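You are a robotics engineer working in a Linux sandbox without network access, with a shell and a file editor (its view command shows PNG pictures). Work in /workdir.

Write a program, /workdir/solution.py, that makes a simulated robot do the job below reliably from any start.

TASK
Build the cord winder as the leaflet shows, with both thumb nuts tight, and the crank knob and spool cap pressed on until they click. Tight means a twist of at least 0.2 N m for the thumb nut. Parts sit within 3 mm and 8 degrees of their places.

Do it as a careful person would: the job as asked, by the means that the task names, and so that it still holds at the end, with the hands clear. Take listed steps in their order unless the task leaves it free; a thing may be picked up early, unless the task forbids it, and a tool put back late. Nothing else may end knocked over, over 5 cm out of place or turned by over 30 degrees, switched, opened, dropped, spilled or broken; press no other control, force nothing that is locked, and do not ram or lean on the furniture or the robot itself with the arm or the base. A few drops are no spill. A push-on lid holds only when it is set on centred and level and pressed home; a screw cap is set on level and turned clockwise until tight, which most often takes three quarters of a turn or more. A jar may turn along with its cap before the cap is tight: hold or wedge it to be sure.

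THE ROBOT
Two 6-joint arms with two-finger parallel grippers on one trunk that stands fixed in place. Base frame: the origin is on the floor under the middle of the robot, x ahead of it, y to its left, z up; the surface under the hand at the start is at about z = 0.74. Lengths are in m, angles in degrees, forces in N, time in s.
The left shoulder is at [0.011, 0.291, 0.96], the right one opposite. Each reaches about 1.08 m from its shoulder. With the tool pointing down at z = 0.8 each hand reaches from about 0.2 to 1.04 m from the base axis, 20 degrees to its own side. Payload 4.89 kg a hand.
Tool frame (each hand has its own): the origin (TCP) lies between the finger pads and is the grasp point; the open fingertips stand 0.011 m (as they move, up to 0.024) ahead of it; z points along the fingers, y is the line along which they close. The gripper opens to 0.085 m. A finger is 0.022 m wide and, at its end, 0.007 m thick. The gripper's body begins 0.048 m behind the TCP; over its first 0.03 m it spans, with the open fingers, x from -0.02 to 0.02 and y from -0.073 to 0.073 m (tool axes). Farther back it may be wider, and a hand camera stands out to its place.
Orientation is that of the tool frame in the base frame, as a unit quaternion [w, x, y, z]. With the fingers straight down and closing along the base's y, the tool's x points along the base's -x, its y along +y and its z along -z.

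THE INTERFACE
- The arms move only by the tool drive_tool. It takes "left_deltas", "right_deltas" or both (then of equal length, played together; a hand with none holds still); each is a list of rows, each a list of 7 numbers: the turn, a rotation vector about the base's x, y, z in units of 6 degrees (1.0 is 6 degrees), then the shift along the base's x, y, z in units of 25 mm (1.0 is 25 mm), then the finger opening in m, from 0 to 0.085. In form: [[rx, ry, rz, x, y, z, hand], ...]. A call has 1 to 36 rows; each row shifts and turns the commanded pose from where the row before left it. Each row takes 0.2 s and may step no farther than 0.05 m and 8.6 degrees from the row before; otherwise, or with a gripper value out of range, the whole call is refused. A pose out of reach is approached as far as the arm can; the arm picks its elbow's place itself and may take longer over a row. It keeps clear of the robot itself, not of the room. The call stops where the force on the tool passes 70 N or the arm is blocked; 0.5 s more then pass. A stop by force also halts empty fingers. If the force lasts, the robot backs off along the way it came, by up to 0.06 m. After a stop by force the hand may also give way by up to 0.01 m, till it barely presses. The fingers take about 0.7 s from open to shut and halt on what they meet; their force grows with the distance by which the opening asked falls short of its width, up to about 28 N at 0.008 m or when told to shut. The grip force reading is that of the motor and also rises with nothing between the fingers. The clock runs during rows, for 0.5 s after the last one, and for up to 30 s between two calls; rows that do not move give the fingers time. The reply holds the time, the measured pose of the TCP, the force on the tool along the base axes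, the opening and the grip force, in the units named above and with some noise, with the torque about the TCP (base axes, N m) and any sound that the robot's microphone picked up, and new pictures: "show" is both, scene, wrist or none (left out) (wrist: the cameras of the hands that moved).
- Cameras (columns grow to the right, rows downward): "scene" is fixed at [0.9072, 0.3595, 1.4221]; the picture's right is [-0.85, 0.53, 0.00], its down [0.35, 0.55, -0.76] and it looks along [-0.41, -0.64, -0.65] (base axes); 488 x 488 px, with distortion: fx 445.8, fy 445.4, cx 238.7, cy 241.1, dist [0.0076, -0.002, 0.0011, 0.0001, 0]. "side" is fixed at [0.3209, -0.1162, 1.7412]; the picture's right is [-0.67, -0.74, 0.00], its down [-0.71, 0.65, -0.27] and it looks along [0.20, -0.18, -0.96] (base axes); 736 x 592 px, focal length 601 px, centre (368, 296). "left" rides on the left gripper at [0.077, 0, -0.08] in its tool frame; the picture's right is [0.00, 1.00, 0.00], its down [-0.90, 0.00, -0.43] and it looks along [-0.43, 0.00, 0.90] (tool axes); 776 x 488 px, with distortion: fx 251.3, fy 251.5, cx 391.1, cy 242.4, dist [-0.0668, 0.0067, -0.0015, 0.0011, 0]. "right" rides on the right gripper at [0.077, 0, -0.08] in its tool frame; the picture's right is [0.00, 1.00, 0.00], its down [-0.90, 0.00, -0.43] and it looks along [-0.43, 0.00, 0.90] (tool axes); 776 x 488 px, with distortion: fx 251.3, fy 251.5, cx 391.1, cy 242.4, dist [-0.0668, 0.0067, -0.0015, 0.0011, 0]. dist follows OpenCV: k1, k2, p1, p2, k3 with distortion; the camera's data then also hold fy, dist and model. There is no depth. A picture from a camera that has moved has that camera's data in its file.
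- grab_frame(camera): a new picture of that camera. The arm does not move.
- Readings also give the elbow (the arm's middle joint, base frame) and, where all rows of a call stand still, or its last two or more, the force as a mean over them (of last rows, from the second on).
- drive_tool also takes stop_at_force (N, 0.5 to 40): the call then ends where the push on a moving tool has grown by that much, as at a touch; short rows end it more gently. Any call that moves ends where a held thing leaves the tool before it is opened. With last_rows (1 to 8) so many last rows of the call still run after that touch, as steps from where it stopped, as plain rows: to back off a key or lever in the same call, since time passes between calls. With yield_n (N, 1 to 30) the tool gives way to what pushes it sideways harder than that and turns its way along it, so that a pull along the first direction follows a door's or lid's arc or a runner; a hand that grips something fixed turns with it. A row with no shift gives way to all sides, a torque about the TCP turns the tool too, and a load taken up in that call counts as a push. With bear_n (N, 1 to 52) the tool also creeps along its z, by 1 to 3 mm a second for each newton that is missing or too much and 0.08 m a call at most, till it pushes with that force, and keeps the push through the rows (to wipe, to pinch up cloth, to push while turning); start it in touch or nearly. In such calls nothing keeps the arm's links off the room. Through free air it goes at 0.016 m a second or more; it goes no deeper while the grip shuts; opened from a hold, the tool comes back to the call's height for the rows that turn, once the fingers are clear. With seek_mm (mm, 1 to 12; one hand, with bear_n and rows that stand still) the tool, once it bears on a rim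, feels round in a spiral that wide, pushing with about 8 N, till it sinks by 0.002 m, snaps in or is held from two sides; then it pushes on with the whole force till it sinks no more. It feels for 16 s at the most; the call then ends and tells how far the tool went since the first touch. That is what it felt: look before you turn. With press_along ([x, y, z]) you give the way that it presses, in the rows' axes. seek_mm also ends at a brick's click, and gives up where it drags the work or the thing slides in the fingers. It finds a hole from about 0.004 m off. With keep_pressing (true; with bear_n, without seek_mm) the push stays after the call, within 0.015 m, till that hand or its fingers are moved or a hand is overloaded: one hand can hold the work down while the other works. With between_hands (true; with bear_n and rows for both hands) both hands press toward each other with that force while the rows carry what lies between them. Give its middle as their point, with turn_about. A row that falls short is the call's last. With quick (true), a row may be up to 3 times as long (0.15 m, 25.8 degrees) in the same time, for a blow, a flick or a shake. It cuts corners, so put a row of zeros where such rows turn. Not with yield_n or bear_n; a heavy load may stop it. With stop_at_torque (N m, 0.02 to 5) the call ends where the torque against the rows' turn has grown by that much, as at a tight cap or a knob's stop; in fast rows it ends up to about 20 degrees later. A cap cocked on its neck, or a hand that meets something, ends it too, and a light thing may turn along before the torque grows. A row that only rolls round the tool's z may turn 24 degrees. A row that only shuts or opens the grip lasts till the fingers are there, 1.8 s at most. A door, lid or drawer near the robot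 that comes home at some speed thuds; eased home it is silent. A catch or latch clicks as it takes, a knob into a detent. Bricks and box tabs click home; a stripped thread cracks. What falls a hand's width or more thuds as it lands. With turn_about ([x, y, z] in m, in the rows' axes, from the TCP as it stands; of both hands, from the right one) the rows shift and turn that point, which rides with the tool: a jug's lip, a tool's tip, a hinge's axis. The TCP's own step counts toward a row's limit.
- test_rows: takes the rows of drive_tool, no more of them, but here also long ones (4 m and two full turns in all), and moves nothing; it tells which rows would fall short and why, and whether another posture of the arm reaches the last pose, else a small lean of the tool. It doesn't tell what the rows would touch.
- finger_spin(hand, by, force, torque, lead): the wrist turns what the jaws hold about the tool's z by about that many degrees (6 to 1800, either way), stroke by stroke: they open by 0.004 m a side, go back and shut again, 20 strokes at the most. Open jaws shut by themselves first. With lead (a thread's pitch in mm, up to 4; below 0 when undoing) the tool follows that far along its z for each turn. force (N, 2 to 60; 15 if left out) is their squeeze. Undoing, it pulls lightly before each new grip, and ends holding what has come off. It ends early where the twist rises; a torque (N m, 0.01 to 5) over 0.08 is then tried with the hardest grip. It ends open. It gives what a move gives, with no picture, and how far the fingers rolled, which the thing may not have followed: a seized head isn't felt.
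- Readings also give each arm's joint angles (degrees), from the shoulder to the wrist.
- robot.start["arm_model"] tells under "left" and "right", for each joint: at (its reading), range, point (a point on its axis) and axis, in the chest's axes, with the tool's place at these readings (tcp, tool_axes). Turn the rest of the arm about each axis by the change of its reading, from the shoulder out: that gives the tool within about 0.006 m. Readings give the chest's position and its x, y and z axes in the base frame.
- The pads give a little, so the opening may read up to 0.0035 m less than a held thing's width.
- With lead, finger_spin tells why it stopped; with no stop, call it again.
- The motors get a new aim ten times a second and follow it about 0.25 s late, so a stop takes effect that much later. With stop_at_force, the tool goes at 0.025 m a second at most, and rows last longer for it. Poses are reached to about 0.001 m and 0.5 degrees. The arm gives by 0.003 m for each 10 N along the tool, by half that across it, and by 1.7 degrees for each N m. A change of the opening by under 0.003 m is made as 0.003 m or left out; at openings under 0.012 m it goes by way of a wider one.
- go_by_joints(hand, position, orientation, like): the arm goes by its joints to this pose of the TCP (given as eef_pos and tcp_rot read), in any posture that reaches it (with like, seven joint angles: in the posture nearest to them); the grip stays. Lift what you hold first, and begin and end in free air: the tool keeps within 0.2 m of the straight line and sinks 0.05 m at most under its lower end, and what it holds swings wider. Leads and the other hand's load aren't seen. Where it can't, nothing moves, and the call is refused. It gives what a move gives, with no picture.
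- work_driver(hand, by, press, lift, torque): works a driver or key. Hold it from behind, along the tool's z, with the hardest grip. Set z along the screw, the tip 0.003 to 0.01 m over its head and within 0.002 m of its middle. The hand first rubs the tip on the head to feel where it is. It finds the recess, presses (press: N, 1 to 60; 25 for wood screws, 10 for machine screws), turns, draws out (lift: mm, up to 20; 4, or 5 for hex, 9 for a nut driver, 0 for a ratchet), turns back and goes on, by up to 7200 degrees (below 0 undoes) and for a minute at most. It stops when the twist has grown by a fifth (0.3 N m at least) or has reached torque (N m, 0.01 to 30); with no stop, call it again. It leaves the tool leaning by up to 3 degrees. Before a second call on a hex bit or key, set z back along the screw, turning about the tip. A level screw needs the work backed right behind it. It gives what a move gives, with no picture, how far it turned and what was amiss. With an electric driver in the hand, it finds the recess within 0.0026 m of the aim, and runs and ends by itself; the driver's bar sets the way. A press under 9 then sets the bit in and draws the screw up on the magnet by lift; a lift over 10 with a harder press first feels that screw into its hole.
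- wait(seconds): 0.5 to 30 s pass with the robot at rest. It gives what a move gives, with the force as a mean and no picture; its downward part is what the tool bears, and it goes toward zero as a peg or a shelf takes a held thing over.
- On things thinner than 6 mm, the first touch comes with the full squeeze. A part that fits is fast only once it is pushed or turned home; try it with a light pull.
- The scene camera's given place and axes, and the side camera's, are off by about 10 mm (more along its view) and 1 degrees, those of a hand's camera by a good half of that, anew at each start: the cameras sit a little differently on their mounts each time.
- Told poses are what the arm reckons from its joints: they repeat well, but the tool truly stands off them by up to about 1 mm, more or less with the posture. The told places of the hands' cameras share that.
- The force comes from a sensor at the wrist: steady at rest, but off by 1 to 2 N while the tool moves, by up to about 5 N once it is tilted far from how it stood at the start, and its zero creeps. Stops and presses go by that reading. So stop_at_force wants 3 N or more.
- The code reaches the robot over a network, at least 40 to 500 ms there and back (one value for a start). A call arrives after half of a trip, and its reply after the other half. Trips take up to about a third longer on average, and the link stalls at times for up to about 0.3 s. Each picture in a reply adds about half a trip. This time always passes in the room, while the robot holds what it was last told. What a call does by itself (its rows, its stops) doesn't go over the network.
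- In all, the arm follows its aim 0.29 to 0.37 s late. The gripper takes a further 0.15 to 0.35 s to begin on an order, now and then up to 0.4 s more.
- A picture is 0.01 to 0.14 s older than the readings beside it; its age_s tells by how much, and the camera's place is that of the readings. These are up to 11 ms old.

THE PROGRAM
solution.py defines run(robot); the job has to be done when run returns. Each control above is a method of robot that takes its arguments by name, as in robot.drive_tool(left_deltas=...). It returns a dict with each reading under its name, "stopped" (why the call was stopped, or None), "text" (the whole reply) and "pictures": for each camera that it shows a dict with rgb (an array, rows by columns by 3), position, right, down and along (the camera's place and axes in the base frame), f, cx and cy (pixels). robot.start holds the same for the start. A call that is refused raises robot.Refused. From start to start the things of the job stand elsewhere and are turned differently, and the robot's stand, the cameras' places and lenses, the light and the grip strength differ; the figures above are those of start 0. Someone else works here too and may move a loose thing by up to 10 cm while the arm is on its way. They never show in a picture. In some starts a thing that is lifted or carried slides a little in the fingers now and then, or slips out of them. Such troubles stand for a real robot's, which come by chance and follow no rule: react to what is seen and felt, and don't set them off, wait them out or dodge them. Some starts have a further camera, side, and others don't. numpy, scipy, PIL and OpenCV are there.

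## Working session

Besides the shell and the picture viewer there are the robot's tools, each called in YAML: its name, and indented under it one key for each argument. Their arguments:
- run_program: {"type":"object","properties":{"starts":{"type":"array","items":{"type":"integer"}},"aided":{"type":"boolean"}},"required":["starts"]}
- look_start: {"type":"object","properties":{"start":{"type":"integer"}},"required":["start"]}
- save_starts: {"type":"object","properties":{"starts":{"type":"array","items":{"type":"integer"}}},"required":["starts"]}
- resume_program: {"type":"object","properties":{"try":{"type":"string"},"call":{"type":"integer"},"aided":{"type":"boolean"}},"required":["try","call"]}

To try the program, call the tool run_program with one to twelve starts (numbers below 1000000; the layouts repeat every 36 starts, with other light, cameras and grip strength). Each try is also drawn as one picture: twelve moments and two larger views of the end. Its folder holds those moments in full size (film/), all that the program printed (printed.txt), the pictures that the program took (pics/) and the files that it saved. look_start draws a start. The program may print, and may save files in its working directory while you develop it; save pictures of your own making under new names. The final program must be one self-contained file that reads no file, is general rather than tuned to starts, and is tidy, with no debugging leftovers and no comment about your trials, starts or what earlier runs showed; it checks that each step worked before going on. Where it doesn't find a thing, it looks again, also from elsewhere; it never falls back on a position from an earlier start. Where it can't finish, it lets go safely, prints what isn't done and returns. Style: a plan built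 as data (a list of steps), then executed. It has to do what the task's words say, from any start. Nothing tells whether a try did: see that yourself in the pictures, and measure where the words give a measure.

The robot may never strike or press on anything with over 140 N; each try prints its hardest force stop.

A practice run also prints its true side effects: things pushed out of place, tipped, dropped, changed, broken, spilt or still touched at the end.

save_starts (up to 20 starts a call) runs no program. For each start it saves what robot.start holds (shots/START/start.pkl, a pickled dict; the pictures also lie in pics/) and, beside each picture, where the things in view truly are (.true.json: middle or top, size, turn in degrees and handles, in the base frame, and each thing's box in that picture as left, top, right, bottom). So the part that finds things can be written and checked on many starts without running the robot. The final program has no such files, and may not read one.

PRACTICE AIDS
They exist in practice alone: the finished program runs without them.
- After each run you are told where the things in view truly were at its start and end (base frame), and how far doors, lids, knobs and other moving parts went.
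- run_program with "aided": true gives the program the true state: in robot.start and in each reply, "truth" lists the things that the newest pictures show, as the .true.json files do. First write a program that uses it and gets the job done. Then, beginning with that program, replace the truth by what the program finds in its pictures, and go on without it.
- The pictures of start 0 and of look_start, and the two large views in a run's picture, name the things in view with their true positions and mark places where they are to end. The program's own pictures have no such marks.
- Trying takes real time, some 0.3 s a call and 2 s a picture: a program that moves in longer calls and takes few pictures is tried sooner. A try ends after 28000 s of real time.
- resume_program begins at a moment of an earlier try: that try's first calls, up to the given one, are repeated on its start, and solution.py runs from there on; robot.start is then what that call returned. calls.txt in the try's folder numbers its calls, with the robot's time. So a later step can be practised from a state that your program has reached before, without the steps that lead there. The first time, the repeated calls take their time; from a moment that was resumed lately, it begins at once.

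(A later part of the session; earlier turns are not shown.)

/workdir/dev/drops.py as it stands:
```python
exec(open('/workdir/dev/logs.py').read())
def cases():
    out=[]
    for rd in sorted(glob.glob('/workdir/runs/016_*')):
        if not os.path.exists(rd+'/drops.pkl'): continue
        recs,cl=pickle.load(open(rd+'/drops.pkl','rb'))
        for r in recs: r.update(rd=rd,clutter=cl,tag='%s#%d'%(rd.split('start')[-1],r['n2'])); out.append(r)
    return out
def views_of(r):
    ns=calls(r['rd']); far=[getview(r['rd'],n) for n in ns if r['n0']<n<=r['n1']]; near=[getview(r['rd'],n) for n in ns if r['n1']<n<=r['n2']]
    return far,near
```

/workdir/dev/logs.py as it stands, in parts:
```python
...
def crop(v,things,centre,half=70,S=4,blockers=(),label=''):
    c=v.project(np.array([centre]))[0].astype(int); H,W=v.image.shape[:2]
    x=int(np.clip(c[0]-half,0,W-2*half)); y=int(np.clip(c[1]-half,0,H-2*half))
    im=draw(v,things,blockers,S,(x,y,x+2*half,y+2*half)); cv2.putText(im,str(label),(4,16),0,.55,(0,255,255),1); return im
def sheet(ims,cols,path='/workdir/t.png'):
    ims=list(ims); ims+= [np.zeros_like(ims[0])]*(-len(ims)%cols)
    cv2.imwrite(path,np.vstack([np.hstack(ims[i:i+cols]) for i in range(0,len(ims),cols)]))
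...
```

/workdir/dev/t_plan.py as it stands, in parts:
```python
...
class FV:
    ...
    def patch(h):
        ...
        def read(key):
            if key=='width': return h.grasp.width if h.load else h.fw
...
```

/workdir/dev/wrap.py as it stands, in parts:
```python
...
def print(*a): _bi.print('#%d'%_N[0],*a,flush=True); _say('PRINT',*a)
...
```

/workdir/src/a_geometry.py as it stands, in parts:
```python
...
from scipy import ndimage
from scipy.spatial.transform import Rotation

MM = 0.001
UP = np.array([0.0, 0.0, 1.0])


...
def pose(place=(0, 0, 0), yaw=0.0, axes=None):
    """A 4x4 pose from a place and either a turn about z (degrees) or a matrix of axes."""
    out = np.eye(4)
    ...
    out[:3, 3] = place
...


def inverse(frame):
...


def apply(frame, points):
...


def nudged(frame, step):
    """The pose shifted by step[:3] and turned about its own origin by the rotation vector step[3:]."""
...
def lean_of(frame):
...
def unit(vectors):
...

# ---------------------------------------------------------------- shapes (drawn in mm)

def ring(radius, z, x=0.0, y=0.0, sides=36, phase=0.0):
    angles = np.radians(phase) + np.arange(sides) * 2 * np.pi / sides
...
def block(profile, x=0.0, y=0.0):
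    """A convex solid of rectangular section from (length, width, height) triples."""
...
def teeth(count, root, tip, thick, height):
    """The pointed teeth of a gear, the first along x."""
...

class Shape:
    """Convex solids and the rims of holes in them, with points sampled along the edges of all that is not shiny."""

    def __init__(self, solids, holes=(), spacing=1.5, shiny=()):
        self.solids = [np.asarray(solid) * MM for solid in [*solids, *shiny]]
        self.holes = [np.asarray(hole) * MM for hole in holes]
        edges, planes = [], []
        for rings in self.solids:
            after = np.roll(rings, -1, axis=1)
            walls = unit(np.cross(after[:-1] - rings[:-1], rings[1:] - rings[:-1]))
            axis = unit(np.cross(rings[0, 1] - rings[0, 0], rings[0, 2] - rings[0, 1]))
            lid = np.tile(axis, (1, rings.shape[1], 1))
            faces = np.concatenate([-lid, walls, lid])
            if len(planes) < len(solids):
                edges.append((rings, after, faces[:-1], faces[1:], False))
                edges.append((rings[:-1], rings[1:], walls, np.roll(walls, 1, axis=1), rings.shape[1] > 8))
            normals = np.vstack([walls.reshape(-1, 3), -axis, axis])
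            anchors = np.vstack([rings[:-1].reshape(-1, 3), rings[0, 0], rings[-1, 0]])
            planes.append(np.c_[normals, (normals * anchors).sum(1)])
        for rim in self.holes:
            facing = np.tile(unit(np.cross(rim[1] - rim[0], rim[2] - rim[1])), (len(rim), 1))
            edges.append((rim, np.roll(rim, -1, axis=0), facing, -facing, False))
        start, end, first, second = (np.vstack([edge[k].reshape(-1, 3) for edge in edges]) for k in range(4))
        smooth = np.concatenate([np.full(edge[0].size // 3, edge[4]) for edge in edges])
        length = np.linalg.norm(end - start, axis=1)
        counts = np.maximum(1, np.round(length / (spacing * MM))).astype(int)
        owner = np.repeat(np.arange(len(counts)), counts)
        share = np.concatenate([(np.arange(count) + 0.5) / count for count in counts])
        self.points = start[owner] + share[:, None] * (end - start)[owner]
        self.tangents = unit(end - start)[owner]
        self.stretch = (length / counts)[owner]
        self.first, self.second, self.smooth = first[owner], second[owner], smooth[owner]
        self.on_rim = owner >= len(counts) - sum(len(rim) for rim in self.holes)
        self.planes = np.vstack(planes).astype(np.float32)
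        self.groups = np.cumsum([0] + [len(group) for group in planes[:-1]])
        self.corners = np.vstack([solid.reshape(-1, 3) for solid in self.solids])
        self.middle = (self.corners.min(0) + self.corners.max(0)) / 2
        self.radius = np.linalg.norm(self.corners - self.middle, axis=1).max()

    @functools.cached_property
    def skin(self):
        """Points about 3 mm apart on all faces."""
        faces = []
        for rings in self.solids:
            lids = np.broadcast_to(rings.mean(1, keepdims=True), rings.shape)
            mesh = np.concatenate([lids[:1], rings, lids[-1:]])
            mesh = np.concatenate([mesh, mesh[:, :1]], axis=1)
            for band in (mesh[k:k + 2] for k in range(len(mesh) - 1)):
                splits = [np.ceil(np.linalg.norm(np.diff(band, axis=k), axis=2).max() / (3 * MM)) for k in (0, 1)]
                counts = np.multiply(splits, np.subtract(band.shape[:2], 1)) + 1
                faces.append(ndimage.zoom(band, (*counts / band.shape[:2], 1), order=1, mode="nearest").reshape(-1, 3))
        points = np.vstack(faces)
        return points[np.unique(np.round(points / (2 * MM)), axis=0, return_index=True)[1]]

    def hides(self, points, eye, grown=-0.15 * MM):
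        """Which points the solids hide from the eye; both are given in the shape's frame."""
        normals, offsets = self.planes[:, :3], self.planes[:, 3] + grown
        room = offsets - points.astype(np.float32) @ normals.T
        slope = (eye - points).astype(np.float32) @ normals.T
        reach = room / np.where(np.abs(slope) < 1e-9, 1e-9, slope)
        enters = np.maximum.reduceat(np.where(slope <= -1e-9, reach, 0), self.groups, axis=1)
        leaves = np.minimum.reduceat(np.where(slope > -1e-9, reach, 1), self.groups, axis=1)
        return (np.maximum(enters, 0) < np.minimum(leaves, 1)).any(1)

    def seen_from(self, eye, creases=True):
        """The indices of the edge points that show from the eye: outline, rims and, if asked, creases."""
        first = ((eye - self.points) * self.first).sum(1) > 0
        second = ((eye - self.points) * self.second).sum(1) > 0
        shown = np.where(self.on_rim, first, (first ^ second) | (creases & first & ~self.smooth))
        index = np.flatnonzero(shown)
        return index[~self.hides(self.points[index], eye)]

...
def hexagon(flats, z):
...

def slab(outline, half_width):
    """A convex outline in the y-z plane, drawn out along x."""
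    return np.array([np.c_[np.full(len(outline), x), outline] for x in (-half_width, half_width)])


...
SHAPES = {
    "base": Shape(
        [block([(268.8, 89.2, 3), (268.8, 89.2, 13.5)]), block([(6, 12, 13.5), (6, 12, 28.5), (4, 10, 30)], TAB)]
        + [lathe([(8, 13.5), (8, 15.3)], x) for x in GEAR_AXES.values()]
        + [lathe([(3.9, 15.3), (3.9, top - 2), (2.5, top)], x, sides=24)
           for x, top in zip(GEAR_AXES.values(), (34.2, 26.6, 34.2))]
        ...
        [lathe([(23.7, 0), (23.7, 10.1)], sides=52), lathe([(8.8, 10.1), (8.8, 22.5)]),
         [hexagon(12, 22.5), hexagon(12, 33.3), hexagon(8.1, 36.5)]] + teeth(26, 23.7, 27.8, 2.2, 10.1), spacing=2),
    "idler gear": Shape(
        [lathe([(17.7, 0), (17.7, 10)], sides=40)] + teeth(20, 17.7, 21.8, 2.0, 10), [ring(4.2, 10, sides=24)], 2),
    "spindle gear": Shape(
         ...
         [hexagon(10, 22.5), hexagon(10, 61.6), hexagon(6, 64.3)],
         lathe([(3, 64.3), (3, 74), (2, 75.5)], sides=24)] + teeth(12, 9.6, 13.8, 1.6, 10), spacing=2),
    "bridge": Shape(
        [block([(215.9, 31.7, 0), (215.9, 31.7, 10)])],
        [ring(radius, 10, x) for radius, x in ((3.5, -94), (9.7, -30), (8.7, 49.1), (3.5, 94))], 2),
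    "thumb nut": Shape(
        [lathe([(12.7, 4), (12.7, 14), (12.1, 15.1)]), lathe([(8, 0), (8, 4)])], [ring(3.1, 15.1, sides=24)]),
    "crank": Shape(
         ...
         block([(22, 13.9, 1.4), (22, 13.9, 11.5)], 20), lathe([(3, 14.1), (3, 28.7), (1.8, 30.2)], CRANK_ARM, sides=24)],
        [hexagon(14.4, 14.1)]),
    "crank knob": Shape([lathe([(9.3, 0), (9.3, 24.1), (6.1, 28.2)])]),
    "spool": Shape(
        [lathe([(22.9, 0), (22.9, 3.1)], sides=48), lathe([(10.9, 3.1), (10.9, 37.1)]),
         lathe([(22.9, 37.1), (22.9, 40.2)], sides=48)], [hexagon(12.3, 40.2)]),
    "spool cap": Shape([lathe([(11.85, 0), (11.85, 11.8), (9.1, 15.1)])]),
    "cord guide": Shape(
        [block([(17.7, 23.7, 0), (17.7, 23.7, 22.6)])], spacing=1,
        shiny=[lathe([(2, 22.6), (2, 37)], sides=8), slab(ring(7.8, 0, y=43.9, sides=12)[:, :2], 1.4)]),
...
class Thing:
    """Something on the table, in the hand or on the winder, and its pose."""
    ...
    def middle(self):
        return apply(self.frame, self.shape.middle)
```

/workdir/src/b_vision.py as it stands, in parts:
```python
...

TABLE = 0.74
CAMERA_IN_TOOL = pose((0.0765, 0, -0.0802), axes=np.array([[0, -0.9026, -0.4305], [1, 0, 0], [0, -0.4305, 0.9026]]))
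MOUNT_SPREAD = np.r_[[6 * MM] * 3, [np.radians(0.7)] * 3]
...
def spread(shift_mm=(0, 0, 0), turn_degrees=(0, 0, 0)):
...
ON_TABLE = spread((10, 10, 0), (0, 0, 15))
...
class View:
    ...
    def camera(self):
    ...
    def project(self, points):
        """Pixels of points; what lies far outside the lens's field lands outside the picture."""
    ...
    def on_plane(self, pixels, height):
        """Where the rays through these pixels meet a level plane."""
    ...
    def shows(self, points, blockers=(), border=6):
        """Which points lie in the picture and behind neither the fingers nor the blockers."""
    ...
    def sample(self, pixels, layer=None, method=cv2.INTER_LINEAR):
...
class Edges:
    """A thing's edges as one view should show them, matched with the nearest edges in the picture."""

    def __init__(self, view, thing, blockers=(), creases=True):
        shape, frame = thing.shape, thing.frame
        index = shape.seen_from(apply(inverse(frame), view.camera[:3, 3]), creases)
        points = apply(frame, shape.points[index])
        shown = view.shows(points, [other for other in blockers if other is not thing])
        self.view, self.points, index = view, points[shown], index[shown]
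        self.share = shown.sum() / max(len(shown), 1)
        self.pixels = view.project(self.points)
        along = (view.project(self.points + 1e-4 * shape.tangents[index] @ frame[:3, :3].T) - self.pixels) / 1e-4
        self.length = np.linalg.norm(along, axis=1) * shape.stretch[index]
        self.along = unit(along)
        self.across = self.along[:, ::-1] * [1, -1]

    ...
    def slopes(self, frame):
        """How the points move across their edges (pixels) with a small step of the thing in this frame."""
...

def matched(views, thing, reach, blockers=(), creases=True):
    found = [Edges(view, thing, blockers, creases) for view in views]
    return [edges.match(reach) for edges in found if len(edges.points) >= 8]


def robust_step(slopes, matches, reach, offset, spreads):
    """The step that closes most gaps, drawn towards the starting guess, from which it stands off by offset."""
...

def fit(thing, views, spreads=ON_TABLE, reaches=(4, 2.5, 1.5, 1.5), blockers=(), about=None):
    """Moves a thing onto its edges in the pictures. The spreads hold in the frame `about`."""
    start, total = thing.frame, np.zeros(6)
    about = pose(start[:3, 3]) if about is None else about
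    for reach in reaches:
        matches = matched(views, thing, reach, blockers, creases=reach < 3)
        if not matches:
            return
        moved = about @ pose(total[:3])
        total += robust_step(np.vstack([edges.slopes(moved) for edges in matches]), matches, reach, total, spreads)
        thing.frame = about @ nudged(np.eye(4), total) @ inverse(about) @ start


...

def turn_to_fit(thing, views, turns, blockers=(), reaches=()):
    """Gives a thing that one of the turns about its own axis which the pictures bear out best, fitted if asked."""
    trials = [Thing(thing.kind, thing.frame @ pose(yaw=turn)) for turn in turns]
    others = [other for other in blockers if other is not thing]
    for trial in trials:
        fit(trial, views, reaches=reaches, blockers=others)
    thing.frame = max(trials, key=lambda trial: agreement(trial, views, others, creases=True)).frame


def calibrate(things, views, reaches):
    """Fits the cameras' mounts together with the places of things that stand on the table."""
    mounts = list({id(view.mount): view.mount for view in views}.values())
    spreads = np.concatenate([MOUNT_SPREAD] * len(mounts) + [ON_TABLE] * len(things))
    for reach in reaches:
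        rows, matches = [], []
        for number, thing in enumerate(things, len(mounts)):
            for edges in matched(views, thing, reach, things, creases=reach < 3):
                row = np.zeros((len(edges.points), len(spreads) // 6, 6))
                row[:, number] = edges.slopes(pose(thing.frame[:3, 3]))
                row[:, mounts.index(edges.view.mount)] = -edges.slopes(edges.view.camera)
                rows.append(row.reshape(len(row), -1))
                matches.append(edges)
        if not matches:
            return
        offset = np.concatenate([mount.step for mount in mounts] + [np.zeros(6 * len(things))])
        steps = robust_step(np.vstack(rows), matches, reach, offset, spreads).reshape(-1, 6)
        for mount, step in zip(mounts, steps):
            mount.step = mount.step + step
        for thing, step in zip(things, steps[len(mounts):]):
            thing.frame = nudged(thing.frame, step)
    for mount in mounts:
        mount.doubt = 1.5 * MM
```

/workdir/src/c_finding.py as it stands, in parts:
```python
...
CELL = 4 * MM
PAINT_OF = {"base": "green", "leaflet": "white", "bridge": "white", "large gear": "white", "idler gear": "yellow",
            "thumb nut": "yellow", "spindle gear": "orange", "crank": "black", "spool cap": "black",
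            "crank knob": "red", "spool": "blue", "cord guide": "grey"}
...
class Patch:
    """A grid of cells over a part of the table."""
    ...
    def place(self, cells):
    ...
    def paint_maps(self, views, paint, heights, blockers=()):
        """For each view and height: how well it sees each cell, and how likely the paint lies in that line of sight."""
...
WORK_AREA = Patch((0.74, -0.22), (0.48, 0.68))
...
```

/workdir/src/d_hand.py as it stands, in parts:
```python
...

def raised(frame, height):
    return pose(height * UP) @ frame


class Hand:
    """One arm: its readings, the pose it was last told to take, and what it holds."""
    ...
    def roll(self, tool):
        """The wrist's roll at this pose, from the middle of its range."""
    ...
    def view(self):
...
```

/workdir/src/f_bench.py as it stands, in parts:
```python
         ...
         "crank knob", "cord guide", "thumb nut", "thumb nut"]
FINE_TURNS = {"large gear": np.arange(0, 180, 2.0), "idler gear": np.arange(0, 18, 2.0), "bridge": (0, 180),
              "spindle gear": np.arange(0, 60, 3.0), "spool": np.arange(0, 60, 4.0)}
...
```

View /workdir/t.png

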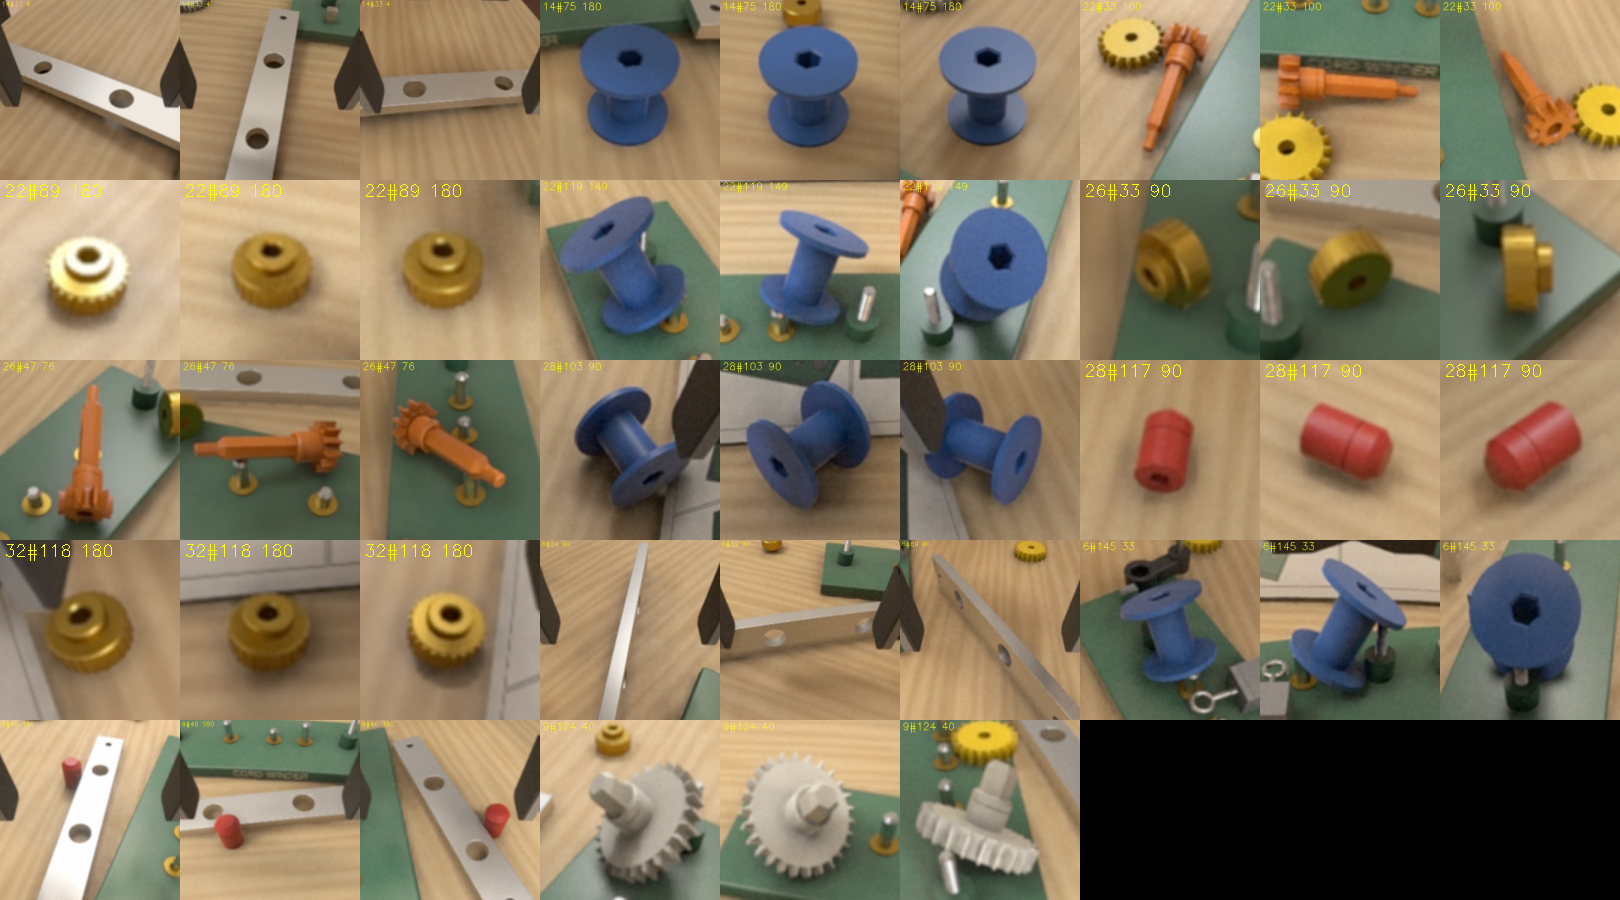

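```bash
cd /workdir && cp -r src bak/src_016 && python - <<'E'
p='src/a_geometry.py'; s=open(p).read()
def rep(a,b):
    global s
    assert s.count(a)==1,a
    s=s.replace(a,b)
rep('''class Shape:
    """Convex solids and the rims of holes in them, with points sampled along the edges of all that is not shiny."""
''','''OUTLINE, CREASES, GLINTS = range(3)


class Shape:
    """Convex solids, dull or shiny, and the rims of holes in them, with points sampled along all edges."""
''')
rep('''            if len(planes) < len(solids):
                edges.append((rings, after, faces[:-1], faces[1:], False))
                edges.append((rings[:-1], rings[1:], walls, np.roll(walls, 1, axis=1), rings.shape[1] > 8))
''','''            glints = len(planes) >= len(solids)
            edges.append((rings, after, faces[:-1], faces[1:], glints, glints))
            edges.append((rings[:-1], rings[1:], walls, np.roll(walls, 1, axis=1), glints or rings.shape[1] > 8, glints))
''')
rep("facing, -facing, False))","facing, -facing, False, False))")
rep('''        smooth = np.concatenate([np.full(edge[0].size // 3, edge[4]) for edge in edges])
''','''        smooth, glints = (np.concatenate([np.full(edge[0].size // 3, edge[k]) for edge in edges]) for k in (4, 5))
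''')
rep("self.first, self.second, self.smooth = first[owner], second[owner], smooth[owner]","self.first, self.second, self.smooth, self.glints = first[owner], second[owner], smooth[owner], glints[owner]")
rep('''    def seen_from(self, eye, creases=True):
        """The indices of the edge points that show from the eye: outline, rims and, if asked, creases."""''','''    def seen_from(self, eye, detail):
        """The indices of the edge points that show from the eye: outline and rims, then creases, then what is shiny."""''')
rep('''(first ^ second) | (creases & first & ~self.smooth))
        index = np.flatnonzero(shown)''','''(first ^ second) | ((detail >= CREASES) & first & ~self.smooth))
        index = np.flatnonzero(shown & ((detail >= GLINTS) | ~self.glints))''')
rep('''def slab(outline''','''def bore(rim, height=None):
    """The rims of a hole that goes up from the underside, and through if the part's height is given."""
    return [rim[::-1]] + ([] if height is None else [rim + height * UP])


def slab(outline''')
rep("+ teeth(26, 23.7, 27.8, 2.2, 10.1), spacing=2)","+ teeth(26, 23.7, 27.8, 2.2, 10.1),\n        bore(ring(4.2, 0, sides=24)), 2)")
rep("[ring(4.2, 10, sides=24)], 2)","bore(ring(4.2, 0, sides=24), 10), 2)")
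rep("+ teeth(12, 9.6, 13.8, 1.6, 10), spacing=2)","+ teeth(12, 9.6, 13.8, 1.6, 10),\n        bore(ring(4.2, 0, sides=24)), 2)")
rep("[ring(radius, 10, x) for radius, x in ((3.5, -94), (9.7, -30), (8.7, 49.1), (3.5, 94))], 2)","[rim for radius, x in ((3.5, -94), (9.7, -30), (8.7, 49.1), (3.5, 94)) for rim in bore(ring(radius, 0, x), 10)], 2)")
rep("[ring(3.1, 15.1, sides=24)])","bore(ring(3.1, 0, sides=24), 15.1))")
rep("[hexagon(14.4, 14.1)])","bore(hexagon(14.4, 0), 14.1))")
rep("(6.1, 28.2)])]),","(6.1, 28.2)])], bore(ring(3.2, 0, sides=24))),")
rep("[hexagon(12.3, 40.2)])","bore(hexagon(12.3, 0), 40.2))")
rep("(9.1, 15.1)])]),","(9.1, 15.1)])], bore(ring(3.2, 0, sides=24))),")
rep("(17.7, 23.7, 22.6)])], spacing=1,","(17.7, 23.7, 22.6)])], bore(block([(7, 13, 0)])[0]), spacing=1,")
open(p,'w').write(s)

p='src/b_vision.py'; s=open(p).read()
rep('''    def __init__(self, view, thing, blockers=(), creases=True):''','''    def __init__(self, view, thing, blockers=(), detail=CREASES):''')
rep("view.camera[:3, 3]), creases)","view.camera[:3, 3]), detail)")
rep('''def matched(views, thing, reach, blockers=(), creases=True):
    found = [Edges(view, thing, blockers, creases) for view in views]''','''def matched(views, thing, reach, blockers, detail=None):
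    """A thing's edges in each view. Creases lie close together, so unless told only a short reach matches them."""
    detail = detail if detail is not None else CREASES if reach < 3 else OUTLINE
    found = [Edges(view, thing, blockers, detail) for view in views]''')
a=s.index('def fit('); b=s.index('def turn_to_fit')
s=s[:a]+'''def fit(thing, views, spreads=ON_TABLE, reaches=(4, 2.5, 1.5, 1.5), blockers=(), about=None, riders=()):
    """Moves a thing, and all that rides on it, onto its edges in the pictures. The spreads hold in the frame `about`."""
    starts, total = {each: each.frame for each in (thing, *riders)}, np.zeros(6)
    about = pose(thing.middle) if about is None else about
    for reach in reaches:
        matches = [edges for each in starts for edges in matched(views, each, reach, blockers)]
        if not matches:
            return
        moved = about @ pose(total[:3])
        total += robust_step(np.vstack([edges.slopes(moved) for edges in matches]), matches, reach, total, spreads)
        for each, start in starts.items():
            each.frame = about @ nudged(np.eye(4), total) @ inverse(about) @ start


def borne_out(thing, views, blockers, detail):
    """The length (pixels) of a thing's edges that the pictures bear out, and the length that they should show."""
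    matches = matched(views, thing, 2, blockers, detail)
    return np.array([sum((edges.length * edges.clarity / (1 + (edges.gap / 0.9) ** 4)).sum() for edges in matches),
                     sum(edges.length.sum() for edges in matches)])


def agreement(thing, views, blockers=(), detail=OUTLINE, riders=()):
    """The share of the edges of a thing and its riders that the pictures bear out."""
    borne, total = sum(borne_out(each, views, blockers, detail) for each in (thing, *riders))
    return borne / max(total, 30)


'''+s[b:]
rep("agreement(trial, views, others, creases=True)","agreement(trial, views, others, CREASES)")
rep("matched(views, thing, reach, things, creases=reach < 3)","matched(views, thing, reach, things)")
open(p,'w').write(s)

p='src/c_finding.py'; s=open(p).read()
s+='''

# ---------------------------------------------------------------- finding a part however it lies

LOOKALIKES = [{"white", "grey"}, {"yellow", "orange"}, {"orange", "red"}]
SAME_BOTH_WAYS_UP = ("bridge", "idler gear", "spool")
ANYHOW = spread((6, 6, 6), (12, 12, 12))
FINE_TURNS = {"large gear": np.arange(0, 180, 2.0), "idler gear": np.arange(0, 18, 2.0), "bridge": (0, 180),
              "spindle gear": np.arange(0, 60, 3.0), "spool": np.arange(0, 60, 4.0)}


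def lookalikes(kind, things):
    pairs = [{PAINT_OF[kind], PAINT_OF[thing.kind]} for thing in things]
    return [thing for thing, pair in zip(things, pairs) if len(pair) == 1 or pair in LOOKALIKES or thing.kind == "leaflet"]


def lumps(kind, views, patch, known, most=3):
    """Where the pictures show a lump of this kind's paint that is none of the known things, and how clearly."""
    heights, seen, painted = np.arange(6, 100, 6) * MM, 0.05, 0
    for weights, paints in patch.paint_maps(views, PAINT_OF[kind], heights, lookalikes(kind, known)):
        seen, painted = seen + weights, painted + weights * paints
    size = min(0.5 * SHAPES[kind].radius, 15 * MM) / CELL
    filled = ndimage.gaussian_filter((painted / seen) ** 3, (0.7, size, size)) * (1 - 5 * heights[:, None, None])
    best, found = filled.max(0), []
    while len(found) < most and best.max() > 0.03:
        row, column = np.unravel_index(best.argmax(), best.shape)
        found.append((np.r_[patch.place((row, column)), TABLE + heights[filled[:, row, column].argmax()]], best.max()))
        cv2.circle(best, (int(column), int(row)), int(5 * size), 0, -1)
    return found


class Cutout:
    """A plane through a spot, square to a view's line of sight, with each cell's vote for or against a kind's paint."""

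    def __init__(self, view, kind, spot, leeway, known):
        eye, radius = view.camera[:3, 3], SHAPES[kind].radius
        right = unit(np.cross(view.camera[:3, 1], spot - eye))
        frame = pose(eye, axes=np.c_[right, np.cross(unit(spot - eye), right), unit(spot - eye)])
        self.back, depth, cell = inverse(frame), np.linalg.norm(spot - eye), min(radius / 14, 3 * MM)
        self.scale, self.half, self.rim = depth / cell, int(1.1 * radius / cell), int(1.8 * leeway / cell) + 1
        span = np.arange(-self.half - self.rim, self.half + self.rim + 1) * cell
        points = apply(frame, np.stack(np.meshgrid(span, span, depth), axis=-1).reshape(-1, 3))
        pixels = view.project(points)
        shown = (view.shows(points, [thing for thing in known if thing.kind != "base"])
                 & view.shows(view.on_plane(pixels, TABLE), lookalikes(kind, known)))
        paint = view.sample(pixels.reshape(len(span), -1, 2), view.painted(PAINT_OF[kind]))
        self.votes = np.float32((paint - 0.35) * shown.reshape(paint.shape))

    def cells(self, points):
        local = apply(self.back, points)
        return local[:, :2] / local[:, 2:] * self.scale

    def tally(self, solids, places):
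        """The votes that the outline of these solids gathers when it is moved from the spot to each of the places."""
        outline = np.zeros((2 * self.half + 1,) * 2, np.float32)
        for solid in solids:
            cv2.fillConvexPoly(outline, cv2.convexHull(np.int32((self.cells(solid) + self.half) * 16)), 1, shift=4)
        columns, rows = np.int32(self.cells(places) + self.rim + 0.5).clip(0, 2 * self.rim).T
        return cv2.matchTemplate(self.votes, outline, cv2.TM_CCORR)[rows, columns]


def likely_poses(kind, views, spot, known, most=8):
    """Differing poses of a part near a spot, in which its outline best covers its paint in all views."""
    shape, chance = SHAPES[kind], np.random.default_rng(0)
    solids = [corners - shape.middle for corners in (solid.reshape(-1, 3) for solid in shape.solids)
              if np.ptp(corners, axis=0).min() > 7 * MM or np.ptp(corners, axis=0).max() > 20 * MM]
    turns, leeway = Rotation.random(500, chance), 10 * MM + 0.6 * shape.radius
    for scatter in (14, 7, 3):
        cutouts = [Cutout(view, kind, spot, leeway, known) for view in views]
        places = spot + np.moveaxis(np.indices((15,) * 3) - 7, 0, -1).reshape(-1, 3) * leeway / 7
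        trials = []
        for axes in turns.as_matrix():
            turned = [solid @ axes.T for solid in solids]
            votes = sum(cutout.tally([spot + solid for solid in turned], places) for cutout in cutouts)
            votes[places[:, 2] + min(solid[:, 2].min() for solid in turned) < TABLE - 3 * MM] = -np.inf
            trials.append((votes.max(), pose(places[votes.argmax()], axes=axes)))
        frames = []
        for _, frame in sorted(trials, key=lambda trial: -trial[0]):
            if len(frames) < most and all(np.abs(frame[:3, 2] - other[:3, 2]).max() > 0.3 for other in frames):
                frames.append(frame)
        spot, leeway = frames[0][:3, 3], 0.6 * leeway
        turns = Rotation.concatenate([Rotation.from_rotvec(chance.normal(0, scatter, (25, 3)), degrees=True)
                                      * Rotation.from_matrix(frame[:3, :3]) for frame in frames])
    return [frame @ pose(-shape.middle) for frame in frames]


def turned_over(thing, axis, degrees, about=None):
    about = pose(thing.shape.middle if about is None else about)
    return Thing(thing.kind, thing.frame @ about @ nudged(np.eye(4), np.radians(degrees) * np.eye(6)[3 + axis]) @ inverse(about))


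def find_anyhow(kind, views, spot, known):
    """The part of this kind near a spot that the pictures bear out best, however it lies."""
    def merit(thing):
        return borne_out(thing, views, known, GLINTS) @ (1, -0.3)

    trials = [Thing(kind, frame) for frame in likely_poses(kind, views, spot, known)]
    for trial in trials:
        fit(trial, views, ANYHOW, (5, 3, 2), known)
    best = max(trials, key=merit)
    trials = [best] + [turned_over(best, axis, degrees, best.shape.solids[0].mean((0, 1)) if kind == "cord guide" else None)
                       for axis in range(3) for degrees in ((90, 180, 270) if kind == "cord guide" else (180,))]
    for trial in trials:
        fit(trial, views, ANYHOW, (4, 2.5, 1.5, 1.5), known)
    best = max(trials, key=merit)
    if kind in SAME_BOTH_WAYS_UP and lean_of(best.frame) > 90:
        best = turned_over(best, 0, 180)
    if kind in FINE_TURNS:
        turn_to_fit(best, views, FINE_TURNS[kind], known)
    fit(best, views, ANYHOW, (2, 1.5, 1.5), known)
    return best
'''
open(p,'w').write(s)
p='src/f_bench.py'; s=open(p).read()
a=s.index('FINE_TURNS = {'); b=s.index('LEANS =')
open(p,'w').write(s[:a]+s[b:])
E
cat > dev/t_hunt.py <<'E'
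exec(open('/workdir/dev/drops.py').read())
import time
cs=cases(); sel=sys.argv[1:]
if sel and sel[0] in '01': cs=cs[int(sel[0])::2]; sel=sel[1:]
ims=[]
for r in cs:
    if sel and r['tag'] not in sel and r['kind'].replace(' ','_') not in sel: continue
    far,near=views_of(r); k=r['kind']; known=[t for i,t in enumerate(near[0].things) if i!=r['index']]; tc=np.array(r['truth']['centre'])
    t0=time.time(); L=lumps(k,far,Patch(r['place'],.28),known,4)
    d=[np.linalg.norm((p-tc)[:2])*1000 for p,s in L]; rank=int(np.argmin(d)) if d else -1
    L2=lumps(k,near,Patch(r['spot'],.05),known,1); spot=L2[0][0] if L2 else r['spot']; t1=time.time()
    b=find_anyhow(k,near,spot,known); t2=time.time()
    tilt=r['truth']['tilt']; tilt=min(tilt,180-tilt) if k in SAME_BOTH_WAYS_UP else tilt
    e=(b.middle-tc)*1000; bad=np.abs(e).max()>2.5 or abs(lean_of(b.frame)-tilt)>5
    print('%-7s %-12s tilt %3d far: rank %d d %3.0f %s | near d %2.0f | err %s dtilt %4.0f agr %.2f  %.0f+%.0fs %s'%(r['tag'],k,tilt,rank,min(d or [999]),' '.join('%.2f'%s for p,s in L),np.linalg.norm(spot-tc)*1000,e,lean_of(b.frame)-tilt,agreement(b,near,known),t1-t0,t2-t1,'BAD' if bad else ''),flush=True)
    if sel: ims+=[cv2.resize(crop(v,[b],tc,int(min(200,SHAPES[k].radius*2400)),3,known,label=r['tag']),(300,300),interpolation=cv2.INTER_AREA) for v in near]
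if ims: sheet(ims,6)
E
export OMP_NUM_THREADS=1 OPENBLAS_NUM_THREADS=1; (python dev/t_hunt.py 0 > /tmp/h0.txt 2>&1 & python dev/t_hunt.py 1 > /tmp/h1.txt 2>&1; wait); cat /tmp/h0.txt /tmp/h1.txt | sort -k2,3 | sed 's/  */ /g'
```

```text
6#89 bridge tilt 90 far: rank 0 d 25 0.21 0.21 0.18 0.13 | near d 66 | err [-6.6 9.4 6.4] dtilt -48 agr 0.17 0+3s BAD
9#40 bridge tilt 0 far: rank 1 d 6 0.63 0.61 0.55 0.10 | near d 8 | err [-0.5 -0.4 5.6] dtilt 20 agr 0.47 0+4s BAD
6#33 cord guide tilt 90 far: rank 0 d 13 0.33 0.20 0.16 0.15 | near d 16 | err [-1. 0.8 0.8] dtilt 31 agr 0.25 0+2s BAD
9#54 cord guide tilt 0 far: rank 3 d 238 0.51 0.36 0.35 0.30 | near d 8 | err [-0.7 -0.2 0.2] dtilt 1 agr 0.70 0+2s 
6#47 crank knob tilt 0 far: rank 0 d 1 0.39 0.03 | near d 5 | err [-0.4 1.1 -0.2] dtilt 0 agr 0.79 0+1s 
9#68 idler gear tilt 0 far: rank 0 d 1 0.69 0.22 0.20 0.16 | near d 6 | err [-0.3 -0.8 0.4] dtilt 0 agr 0.64 0+2s 
6#75 large gear tilt 0 far: rank 0 d 2 0.67 0.52 0.51 0.50 | near d 12 | err [-0.5 0.7 0.2] dtilt 0 agr 0.53 0+4s 
9#96 spindle gear tilt 0 far: rank 0 d 3 0.23 0.15 0.06 | near d 26 | err [-0. -0.3 0. ] dtilt 0 agr 0.54 0+3s 
9#82 spool tilt 0 far: rank 0 d 5 0.61 | near d 14 | err [-0.6 -0.5 0.1] dtilt 0 agr 0.70 0+2s 
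6#61 spool cap tilt 180 far: rank 0 d 78 0.80 0.71 0.67 0.63 | near d 2 | err [-0.2 0.2 0.2] dtilt -3 agr 0.90 0+1s 
14#33 bridge tilt 4 far: rank 0 d 12 0.61 0.59 0.56 0.23 | near d 15 | err [-0.5 1.6 2.6] dtilt 16 agr 0.49 0+3s BAD
28#33 bridge tilt 0 far: rank 1 d 16 0.55 0.50 0.45 0.15 | near d 49 | err [ 7.4 1.4 -0. ] dtilt 0 agr 0.46 0+4s BAD
32#33 bridge tilt 0 far: rank 1 d 11 0.62 0.61 0.57 0.34 | near d 10 | err [ 6.7 -1.4 7.9] dtilt 25 agr 0.51 0+3s BAD
22#47 cord guide tilt 90 far: rank 2 d 299 0.62 0.62 0.61 0.60 | near d 14 | err [-17.4 -10.6 0.2] dtilt 1 agr 0.48 0+2s BAD
26#72 cord guide tilt 90 far: rank 0 d 12 0.35 0.20 0.17 0.15 | near d 12 | err [-0.4 3.3 3.9] dtilt 2 agr 0.29 0+2s BAD
28#47 cord guide tilt 90 far: rank 3 d 8 0.40 0.38 0.37 0.35 | near d 13 | err [ 0.9 0. -0.2] dtilt 0 agr 0.67 0+2s 
32#89 cord guide tilt 0 far: rank 0 d 0 0.24 0.14 0.13 0.12 | near d 9 | err [-0.6 0.6 -0.2] dtilt 1 agr 0.60 0+2s 
28#61 crank tilt 0 far: rank 1 d 4 0.44 0.22 0.16 0.14 | near d 11 | err [ 0.7 -0.4 0.3] dtilt 0 agr 0.77 0+2s 
6#117 crank tilt 0 far: rank 0 d 4 0.31 0.19 0.18 0.13 | near d 87 | err [-35.3 -71.4 85.2] dtilt 38 agr 0.20 0+2s BAD
9#138 crank tilt 20 far: rank 0 d 7 0.27 0.20 0.18 0.17 | near d 100 | err [-9.8 51.6 73.7] dtilt 144 agr 0.21 0+2s BAD
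14#47 idler gear tilt 0 far: rank 0 d 2 0.71 0.28 0.21 0.17 | near d 3 | err [-0.7 0.5 -0.1] dtilt 0 agr 0.59 0+2s 
22#61 idler gear tilt 0 far: rank 0 d 3 0.74 0.35 0.23 0.22 | near d 5 | err [-0.6 -4.1 -3.1] dtilt 3 agr 0.31 0+2s BAD
6#103 idler gear tilt 0 far: rank 0 d 2 0.72 0.40 0.19 0.17 | near d 2 | err [ 0. 0.6 -0.1] dtilt 0 agr 0.62 0+2s 
14#61 large gear tilt 0 far: rank 0 d 2 0.67 0.28 0.25 0.25 | near d 12 | err [-0.2 0.5 0. ] dtilt 0 agr 0.58 0+4s 
22#75 large gear tilt 0 far: rank 0 d 1 0.67 0.36 0.23 0.09 | near d 12 | err [ 0.8 -0.8 0.1] dtilt 0 agr 0.61 0+4s 
32#75 large gear tilt 0 far: rank 0 d 1 0.68 0.45 0.43 0.35 | near d 13 | err [-0.6 0.7 0.3] dtilt 0 agr 0.53 0+4s 
9#124 large gear tilt 40 far: rank 0 d 10 0.65 0.19 0.16 0.15 | near d 13 | err [-0.6 -0.5 0.1] dtilt 0 agr 0.49 0+5s 
22#33 spindle gear tilt 100 far: rank 0 d 18 0.33 0.07 0.04 | near d 15 | err [ 0.9 -1.1 0.2] dtilt -1 agr 0.58 0+2s 
26#47 spindle gear tilt 76 far: rank 0 d 22 0.27 0.10 0.09 | near d 22 | err [0.2 0.6 0.4] dtilt 0 agr 0.54 0+2s 
28#89 spindle gear tilt 0 far: rank 0 d 2 0.25 | near d 26 | err [ 0.9 0.4 -0.2] dtilt 0 agr 0.60 0+2s 
32#61 spindle gear tilt 0 far: rank 0 d 3 0.25 0.06 | near d 20 | err [-0.4 0.1 -0.1] dtilt 0 agr 0.60 0+2s 
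14#75 spool tilt 0 far: rank 0 d 3 0.54 | near d 14 | err [-0.4 -0.2 -0. ] dtilt 0 agr 0.68 0+2s 
6#145 spool tilt 33 far: rank 0 d 1 0.52 | near d 18 | err [-0.3 0.9 -0.1] dtilt -0 agr 0.65 0+2s 
28#75 spool cap tilt 180 far: rank 0 d 2 0.58 0.47 0.25 0.24 | near d 87 | err [-17.1 65.6 80.6] dtilt -48 agr 0.00 0+1s BAD
32#47 spool cap tilt 180 far: rank 0 d 280 0.84 0.77 0.72 0.71 | near d 7 | err [-0.5 0.1 0. ] dtilt -2 agr 0.77 0+1s 
9#110 spool cap tilt 12 far: rank 1 d 5 0.39 0.36 0.34 0.29 | near d 106 | err [30.7 56.5 85.2] dtilt 73 agr 0.33 0+1s BAD
22#89 thumb nut tilt 180 far: rank 0 d 6 0.53 0.50 0.48 0.47 | near d 10 | err [ 1.1 -1.3 -4.1] dtilt -178 agr 0.59 0+1s BAD
26#33 thumb nut tilt 90 far: rank 1 d 3 0.40 0.34 0.32 0.29 | near d 83 | err [15.4 57.1 58.7] dtilt 14 agr 0.16 0+1s BAD
6#131 thumb nut tilt 180 far: rank 0 d 1 0.66 0.28 0.24 0.23 | near d 8 | err [-0.3 0.7 -0.2] dtilt -0 agr 0.63 0+1s 
9#152 thumb nut tilt 0 far: rank 0 d 4 0.52 0.44 0.25 0.21 | near d 6 | err [-0.8 -2.1 1.7] dtilt 48 agr 0.37 0+2s BAD
22#103 crank tilt 90 far: rank 1 d 11 0.35 0.35 0.29 0.19 | near d 14 | err [ 0.3 -1.8 -0.7] dtilt 1 agr 0.62 0+2s 
32#104 crank tilt 90 far: rank 0 d 4 0.38 0.23 0.21 0.20 | near d 102 | err [-50.7 24.9 63.5] dtilt -38 agr 0.15 0+2s BAD
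22#133 crank knob tilt 0 far: rank 0 d 2 0.44 | near d 8 | err [ 0.9 -1.5 -0.3] dtilt 0 agr 0.77 0+1s 
28#117 crank knob tilt 90 far: rank 0 d 2 0.54 0.05 0.04 0.04 | near d 3 | err [ 1. -0. 0.5] dtilt 0 agr 0.74 0+1s 
32#132 crank knob tilt 90 far: rank 0 d 2 0.47 0.37 0.25 0.12 | near d 3 | err [0.1 0.4 0.2] dtilt 1 agr 0.72 0+1s 
32#146 idler gear tilt 0 far: rank 0 d 2 0.67 0.12 0.07 0.05 | near d 6 | err [-0.8 0.6 0.1] dtilt 0 agr 0.58 0+2s 
22#119 spool tilt 31 far: rank 0 d 3 0.56 | near d 14 | err [ 0.6 -1.4 -0.2] dtilt 0 agr 0.65 0+2s 
28#103 spool tilt 90 far: rank 0 d 13 0.41 0.04 | near d 5 | err [ 1.2 -0.2 0.2] dtilt -0 agr 0.64 0+2s 
32#118 thumb nut tilt 180 far: rank 0 d 0 0.60 0.28 0.21 0.19 | near d 36 | err [-0.5 -0.1 -0.4] dtilt -2 agr 0.53 0+2s 
```

```bash
cd /workdir && python - <<'E'
def rep(a,b):
    global s
    assert s.count(a)==1,a
    s=s.replace(a,b)
p='src/a_geometry.py'; s=open(p).read()
rep("from scipy.spatial.transform import Rotation","from scipy.spatial import ConvexHull\nfrom scipy.spatial.transform import Rotation")
rep('''    def hides(self''','''    @functools.cached_property
    def bulk(self):
        """The corners of each solid that is neither a tooth nor a pin, and the centre of their mass."""
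        solids = [solid.reshape(-1, 3) for solid in self.solids]
        solids = [solid for solid in solids if ConvexHull(solid).volume > (8 * MM) ** 3]
        return solids, np.average([solid.mean(0) for solid in solids], 0, [ConvexHull(solid).volume for solid in solids])

    @functools.cached_property
    def rests(self):
        """The planes on which it lies at rest: outward normal and offset."""
        planes, centre = ConvexHull(self.corners).equations, self.bulk[1]
        feet = centre - (planes @ np.r_[centre, 1])[:, None] * planes[:, :3]
        return planes[(feet @ planes[:, :3].T + planes[:, 3]).max(1) < 0.01 * MM]

    def hides(self''')
rep('''        return apply(self.frame, self.shape.middle)
''','''        return apply(self.frame, self.shape.middle)

    @property
    def centre(self):
        return apply(self.frame, self.shape.bulk[1])

    def turned(self, turn):
        """Its like, turned about its centre by a rotation vector."""
        return Thing(self.kind, nudged(pose(self.centre), np.r_[0, 0, 0, turn]) @ pose(-self.centre) @ self.frame)

    def settled(self):
        """Its like, at rest on the table in the nearest pose in which it can rest."""
        downs = self.shape.rests[:, :3] @ self.frame[:3, :3].T
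        like = self.turned(turn_between(downs[downs[:, 2].argmin()], -UP))
        return Thing(self.kind, raised(like.frame, TABLE - apply(like.frame, self.shape.corners)[:, 2].min()))
''')
rep('''

# ---------------------------------------------------------------- shapes''','''

def turn_between(start, end):
    """The rotation vector of the least turn that takes one direction into another."""
    axis = np.cross(start, end)
    return unit(axis) * np.arctan2(np.linalg.norm(axis), start @ end)


def raised(frame, height):
    return pose(height * UP) @ frame


def gap(thing, other):
    """How far a thing's corners stand from those of its like at the most."""
    return np.linalg.norm(apply(thing.frame - other.frame, thing.shape.corners), axis=1).max()


# ---------------------------------------------------------------- shapes''')
rep("MM = 0.001\n","MM = 0.001\nTABLE = 0.74\n")
open(p,'w').write(s)
p='src/b_vision.py'; s=open(p).read(); rep("TABLE = 0.74\n",""); open(p,'w').write(s)
p='src/d_hand.py'; s=open(p).read(); rep('''def raised(frame, height):
    return pose(height * UP) @ frame


''',""); open(p,'w').write(s)

p='src/c_finding.py'; s=open(p).read()
a=s.index('def lumps('); b=s.index('class Cutout')
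s=s[:a]+'''def lumps(kind, views, patch, known, favour=1.0, most=3):
    """Where the pictures show a lump of this kind's paint that is none of the known things, the likeliest first."""
    heights, seen, painted = np.arange(6, 100, 6) * MM, 0, 0
    for weights, paints in patch.paint_maps(views, PAINT_OF[kind], heights, lookalikes(kind, known)):
        seen, painted = seen + (weights > 0.05), painted + (weights > 0.05) * paints
    size = min(0.5 * SHAPES[kind].radius, 15 * MM) / CELL
    filled = ndimage.gaussian_filter((painted / np.maximum(seen, 3)) ** 3, (0.7, size, size)) * (1 - 5 * heights[:, None, None])
    best, found = filled.max(0) * favour, []
    while len(found) < most and best.max() > 0.03:
        row, column = np.unravel_index(best.argmax(), best.shape)
        found.append((np.r_[patch.place((row, column)), TABLE + heights[filled[:, row, column].argmax()]], best.max()))
        cv2.circle(best, (int(column), int(row)), int(5 * size), 0, -1)
    return found


'''+s[b:]
rep("self.scale, self.half, self.rim = depth / cell, int(1.1 * radius / cell),","self.scale, self.half, self.rim = depth / cell, int(1.3 * radius / cell),")
rep('''    solids = [corners - shape.middle for corners in (solid.reshape(-1, 3) for solid in shape.solids)
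              if np.ptp(corners, axis=0).min() > 7 * MM or np.ptp(corners, axis=0).max() > 20 * MM]
''','''    solids = [solid - shape.bulk[1] for solid in shape.bulk[0]]
''')
rep("frame @ pose(-shape.middle) for","frame @ pose(-shape.bulk[1]) for")
a=s.index('def turned_over(')
s=s[:a]+'''def find_anyhow(kind, views, spot, known):
    """The part of this kind near a spot that the pictures bear out best, however it lies."""
    def merit(thing):
        at_rest = gap(thing, thing.settled()) < 2 * MM
        return borne_out(thing, views, known, GLINTS) @ (1 + 0.1 * at_rest, -0.3)

    def best_of(trials):
        trials += [trial.settled() for trial in trials]
        for trial in trials:
            fit(trial, views, spread((6, 6, 0.3), (1, 1, 12)), (6, 4), known)
            fit(trial, views, ANYHOW, (4, 2.5, 1.5, 1.5), known)
        return max(trials, key=merit)

    best = best_of([Thing(kind, frame) for frame in likely_poses(kind, views, spot, known)])
    best = best_of([best] + [best.turned(axis * np.radians(turn)) for axis in best.frame.T[:3, :3] for turn in (90, 180, 270)])
    if kind in SAME_BOTH_WAYS_UP and lean_of(best.frame) > 90:
        best.frame = best.frame @ pose(2 * best.shape.middle, axes=np.diag([1.0, -1, -1]))
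    if kind in FINE_TURNS:
        turn_to_fit(best, views, FINE_TURNS[kind], known)
    fit(best, views, ANYHOW, (2, 1.5, 1.5), known)
    return best
'''
open(p,'w').write(s)
p='dev/t_hunt.py'; s=open(p).read()
rep("L=lumps(k,far,Patch(r['place'],.28),known,4)","P=Patch(r['place'],.28); pl=P.place(np.moveaxis(np.indices(P.counts),0,-1)); fav=(1-.8*ndimage.binary_dilation(r['clutter'],iterations=2)[WORK_AREA.cells(pl.reshape(-1,2))].reshape(P.counts))/(1+(np.linalg.norm(pl-r['place'][:2],axis=2)/.2)**2); L=lumps(k,far,P,known,fav,4)")
rep("known,1); spot","known,1.,1); spot")
rep("b=find_anyhow(k,near,spot,known)","b=find_anyhow(k,near+far*(k=='bridge'),spot,known)")
open(p,'w').write(s)
E
cat > dev/hunt.sh <<'E'
export OMP_NUM_THREADS=1 OPENBLAS_NUM_THREADS=1; cd /workdir; (python dev/t_hunt.py 0 > /tmp/h0.txt 2>&1 & python dev/t_hunt.py 1 > /tmp/h1.txt 2>&1; wait); cat /tmp/h0.txt /tmp/h1.txt | sort -k2,3 | sed 's/  */ /g' > /tmp/h.txt; grep -E "BAD|rank [^0]|Error|rank 0 d [3-9][0-9] |rank 0 d [0-9]{3}" /tmp/h.txt; wc -l /tmp/h.txt
E
sh dev/hunt.sh
```

```text
6#89 bridge tilt 90 far: rank 0 d 16 0.22 0.20 0.12 0.07 | near d 57 | err [-2.3 -0.8 -0.1] dtilt -7 agr 0.35 0+18s BAD
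6#33 cord guide tilt 90 far: rank 0 d 13 0.33 0.07 0.05 0.05 | near d 16 | err [-18.5 14.4 -13.6] dtilt 0 agr 0.21 0+4s BAD
6#47 crank knob tilt 0 far: rank 0 d 1 0.40 | near d 5 | err [-0.4 1.1 -0.2] dtilt 0 agr 0.79 0+3s 
28#61 crank tilt 0 far: rank 0 d 3 0.20 0.06 0.04 0.03 | near d 11 | err [ 0.7 -0.4 0.3] dtilt 0 agr 0.77 0+4s 
6#117 crank tilt 0 far: rank 0 d 4 0.32 0.03 | near d 19 | err [ -2.4 -4.8 -15.4] dtilt 1 agr 0.22 0+4s BAD
9#138 crank tilt 20 far: rank 0 d 7 0.27 0.09 0.06 0.06 | near d 17 | err [ -3.8 -7.5 -14.6] dtilt 129 agr 0.31 0+4s BAD
28#75 spool cap tilt 180 far: rank 3 d 2 0.20 0.14 0.11 0.09 | near d 6 | err [0.8 0.1 0.2] dtilt -1 agr 0.81 0+3s 
22#103 crank tilt 90 far: rank 0 d 11 0.29 0.08 0.06 0.03 | near d 14 | err [ 0.3 -1.8 -0.7] dtilt 1 agr 0.62 0+4s 
32#104 crank tilt 90 far: rank 0 d 4 0.34 0.10 0.05 | near d 6 | err [-0.7 -0. -0.3] dtilt 0 agr 0.59 0+5s 
22#133 crank knob tilt 0 far: rank 0 d 2 0.36 | near d 8 | err [ 0.9 -1.5 -0.3] dtilt 0 agr 0.76 0+3s 
28#117 crank knob tilt 90 far: rank 0 d 2 0.47 | near d 3 | err [ 1.1 -0.1 0.4] dtilt 0 agr 0.73 0+3s 
32#132 crank knob tilt 90 far: rank 0 d 2 0.46 | near d 3 | err [0.1 0.4 0.2] dtilt 1 agr 0.73 0+3s 
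49 /tmp/h.txt
```

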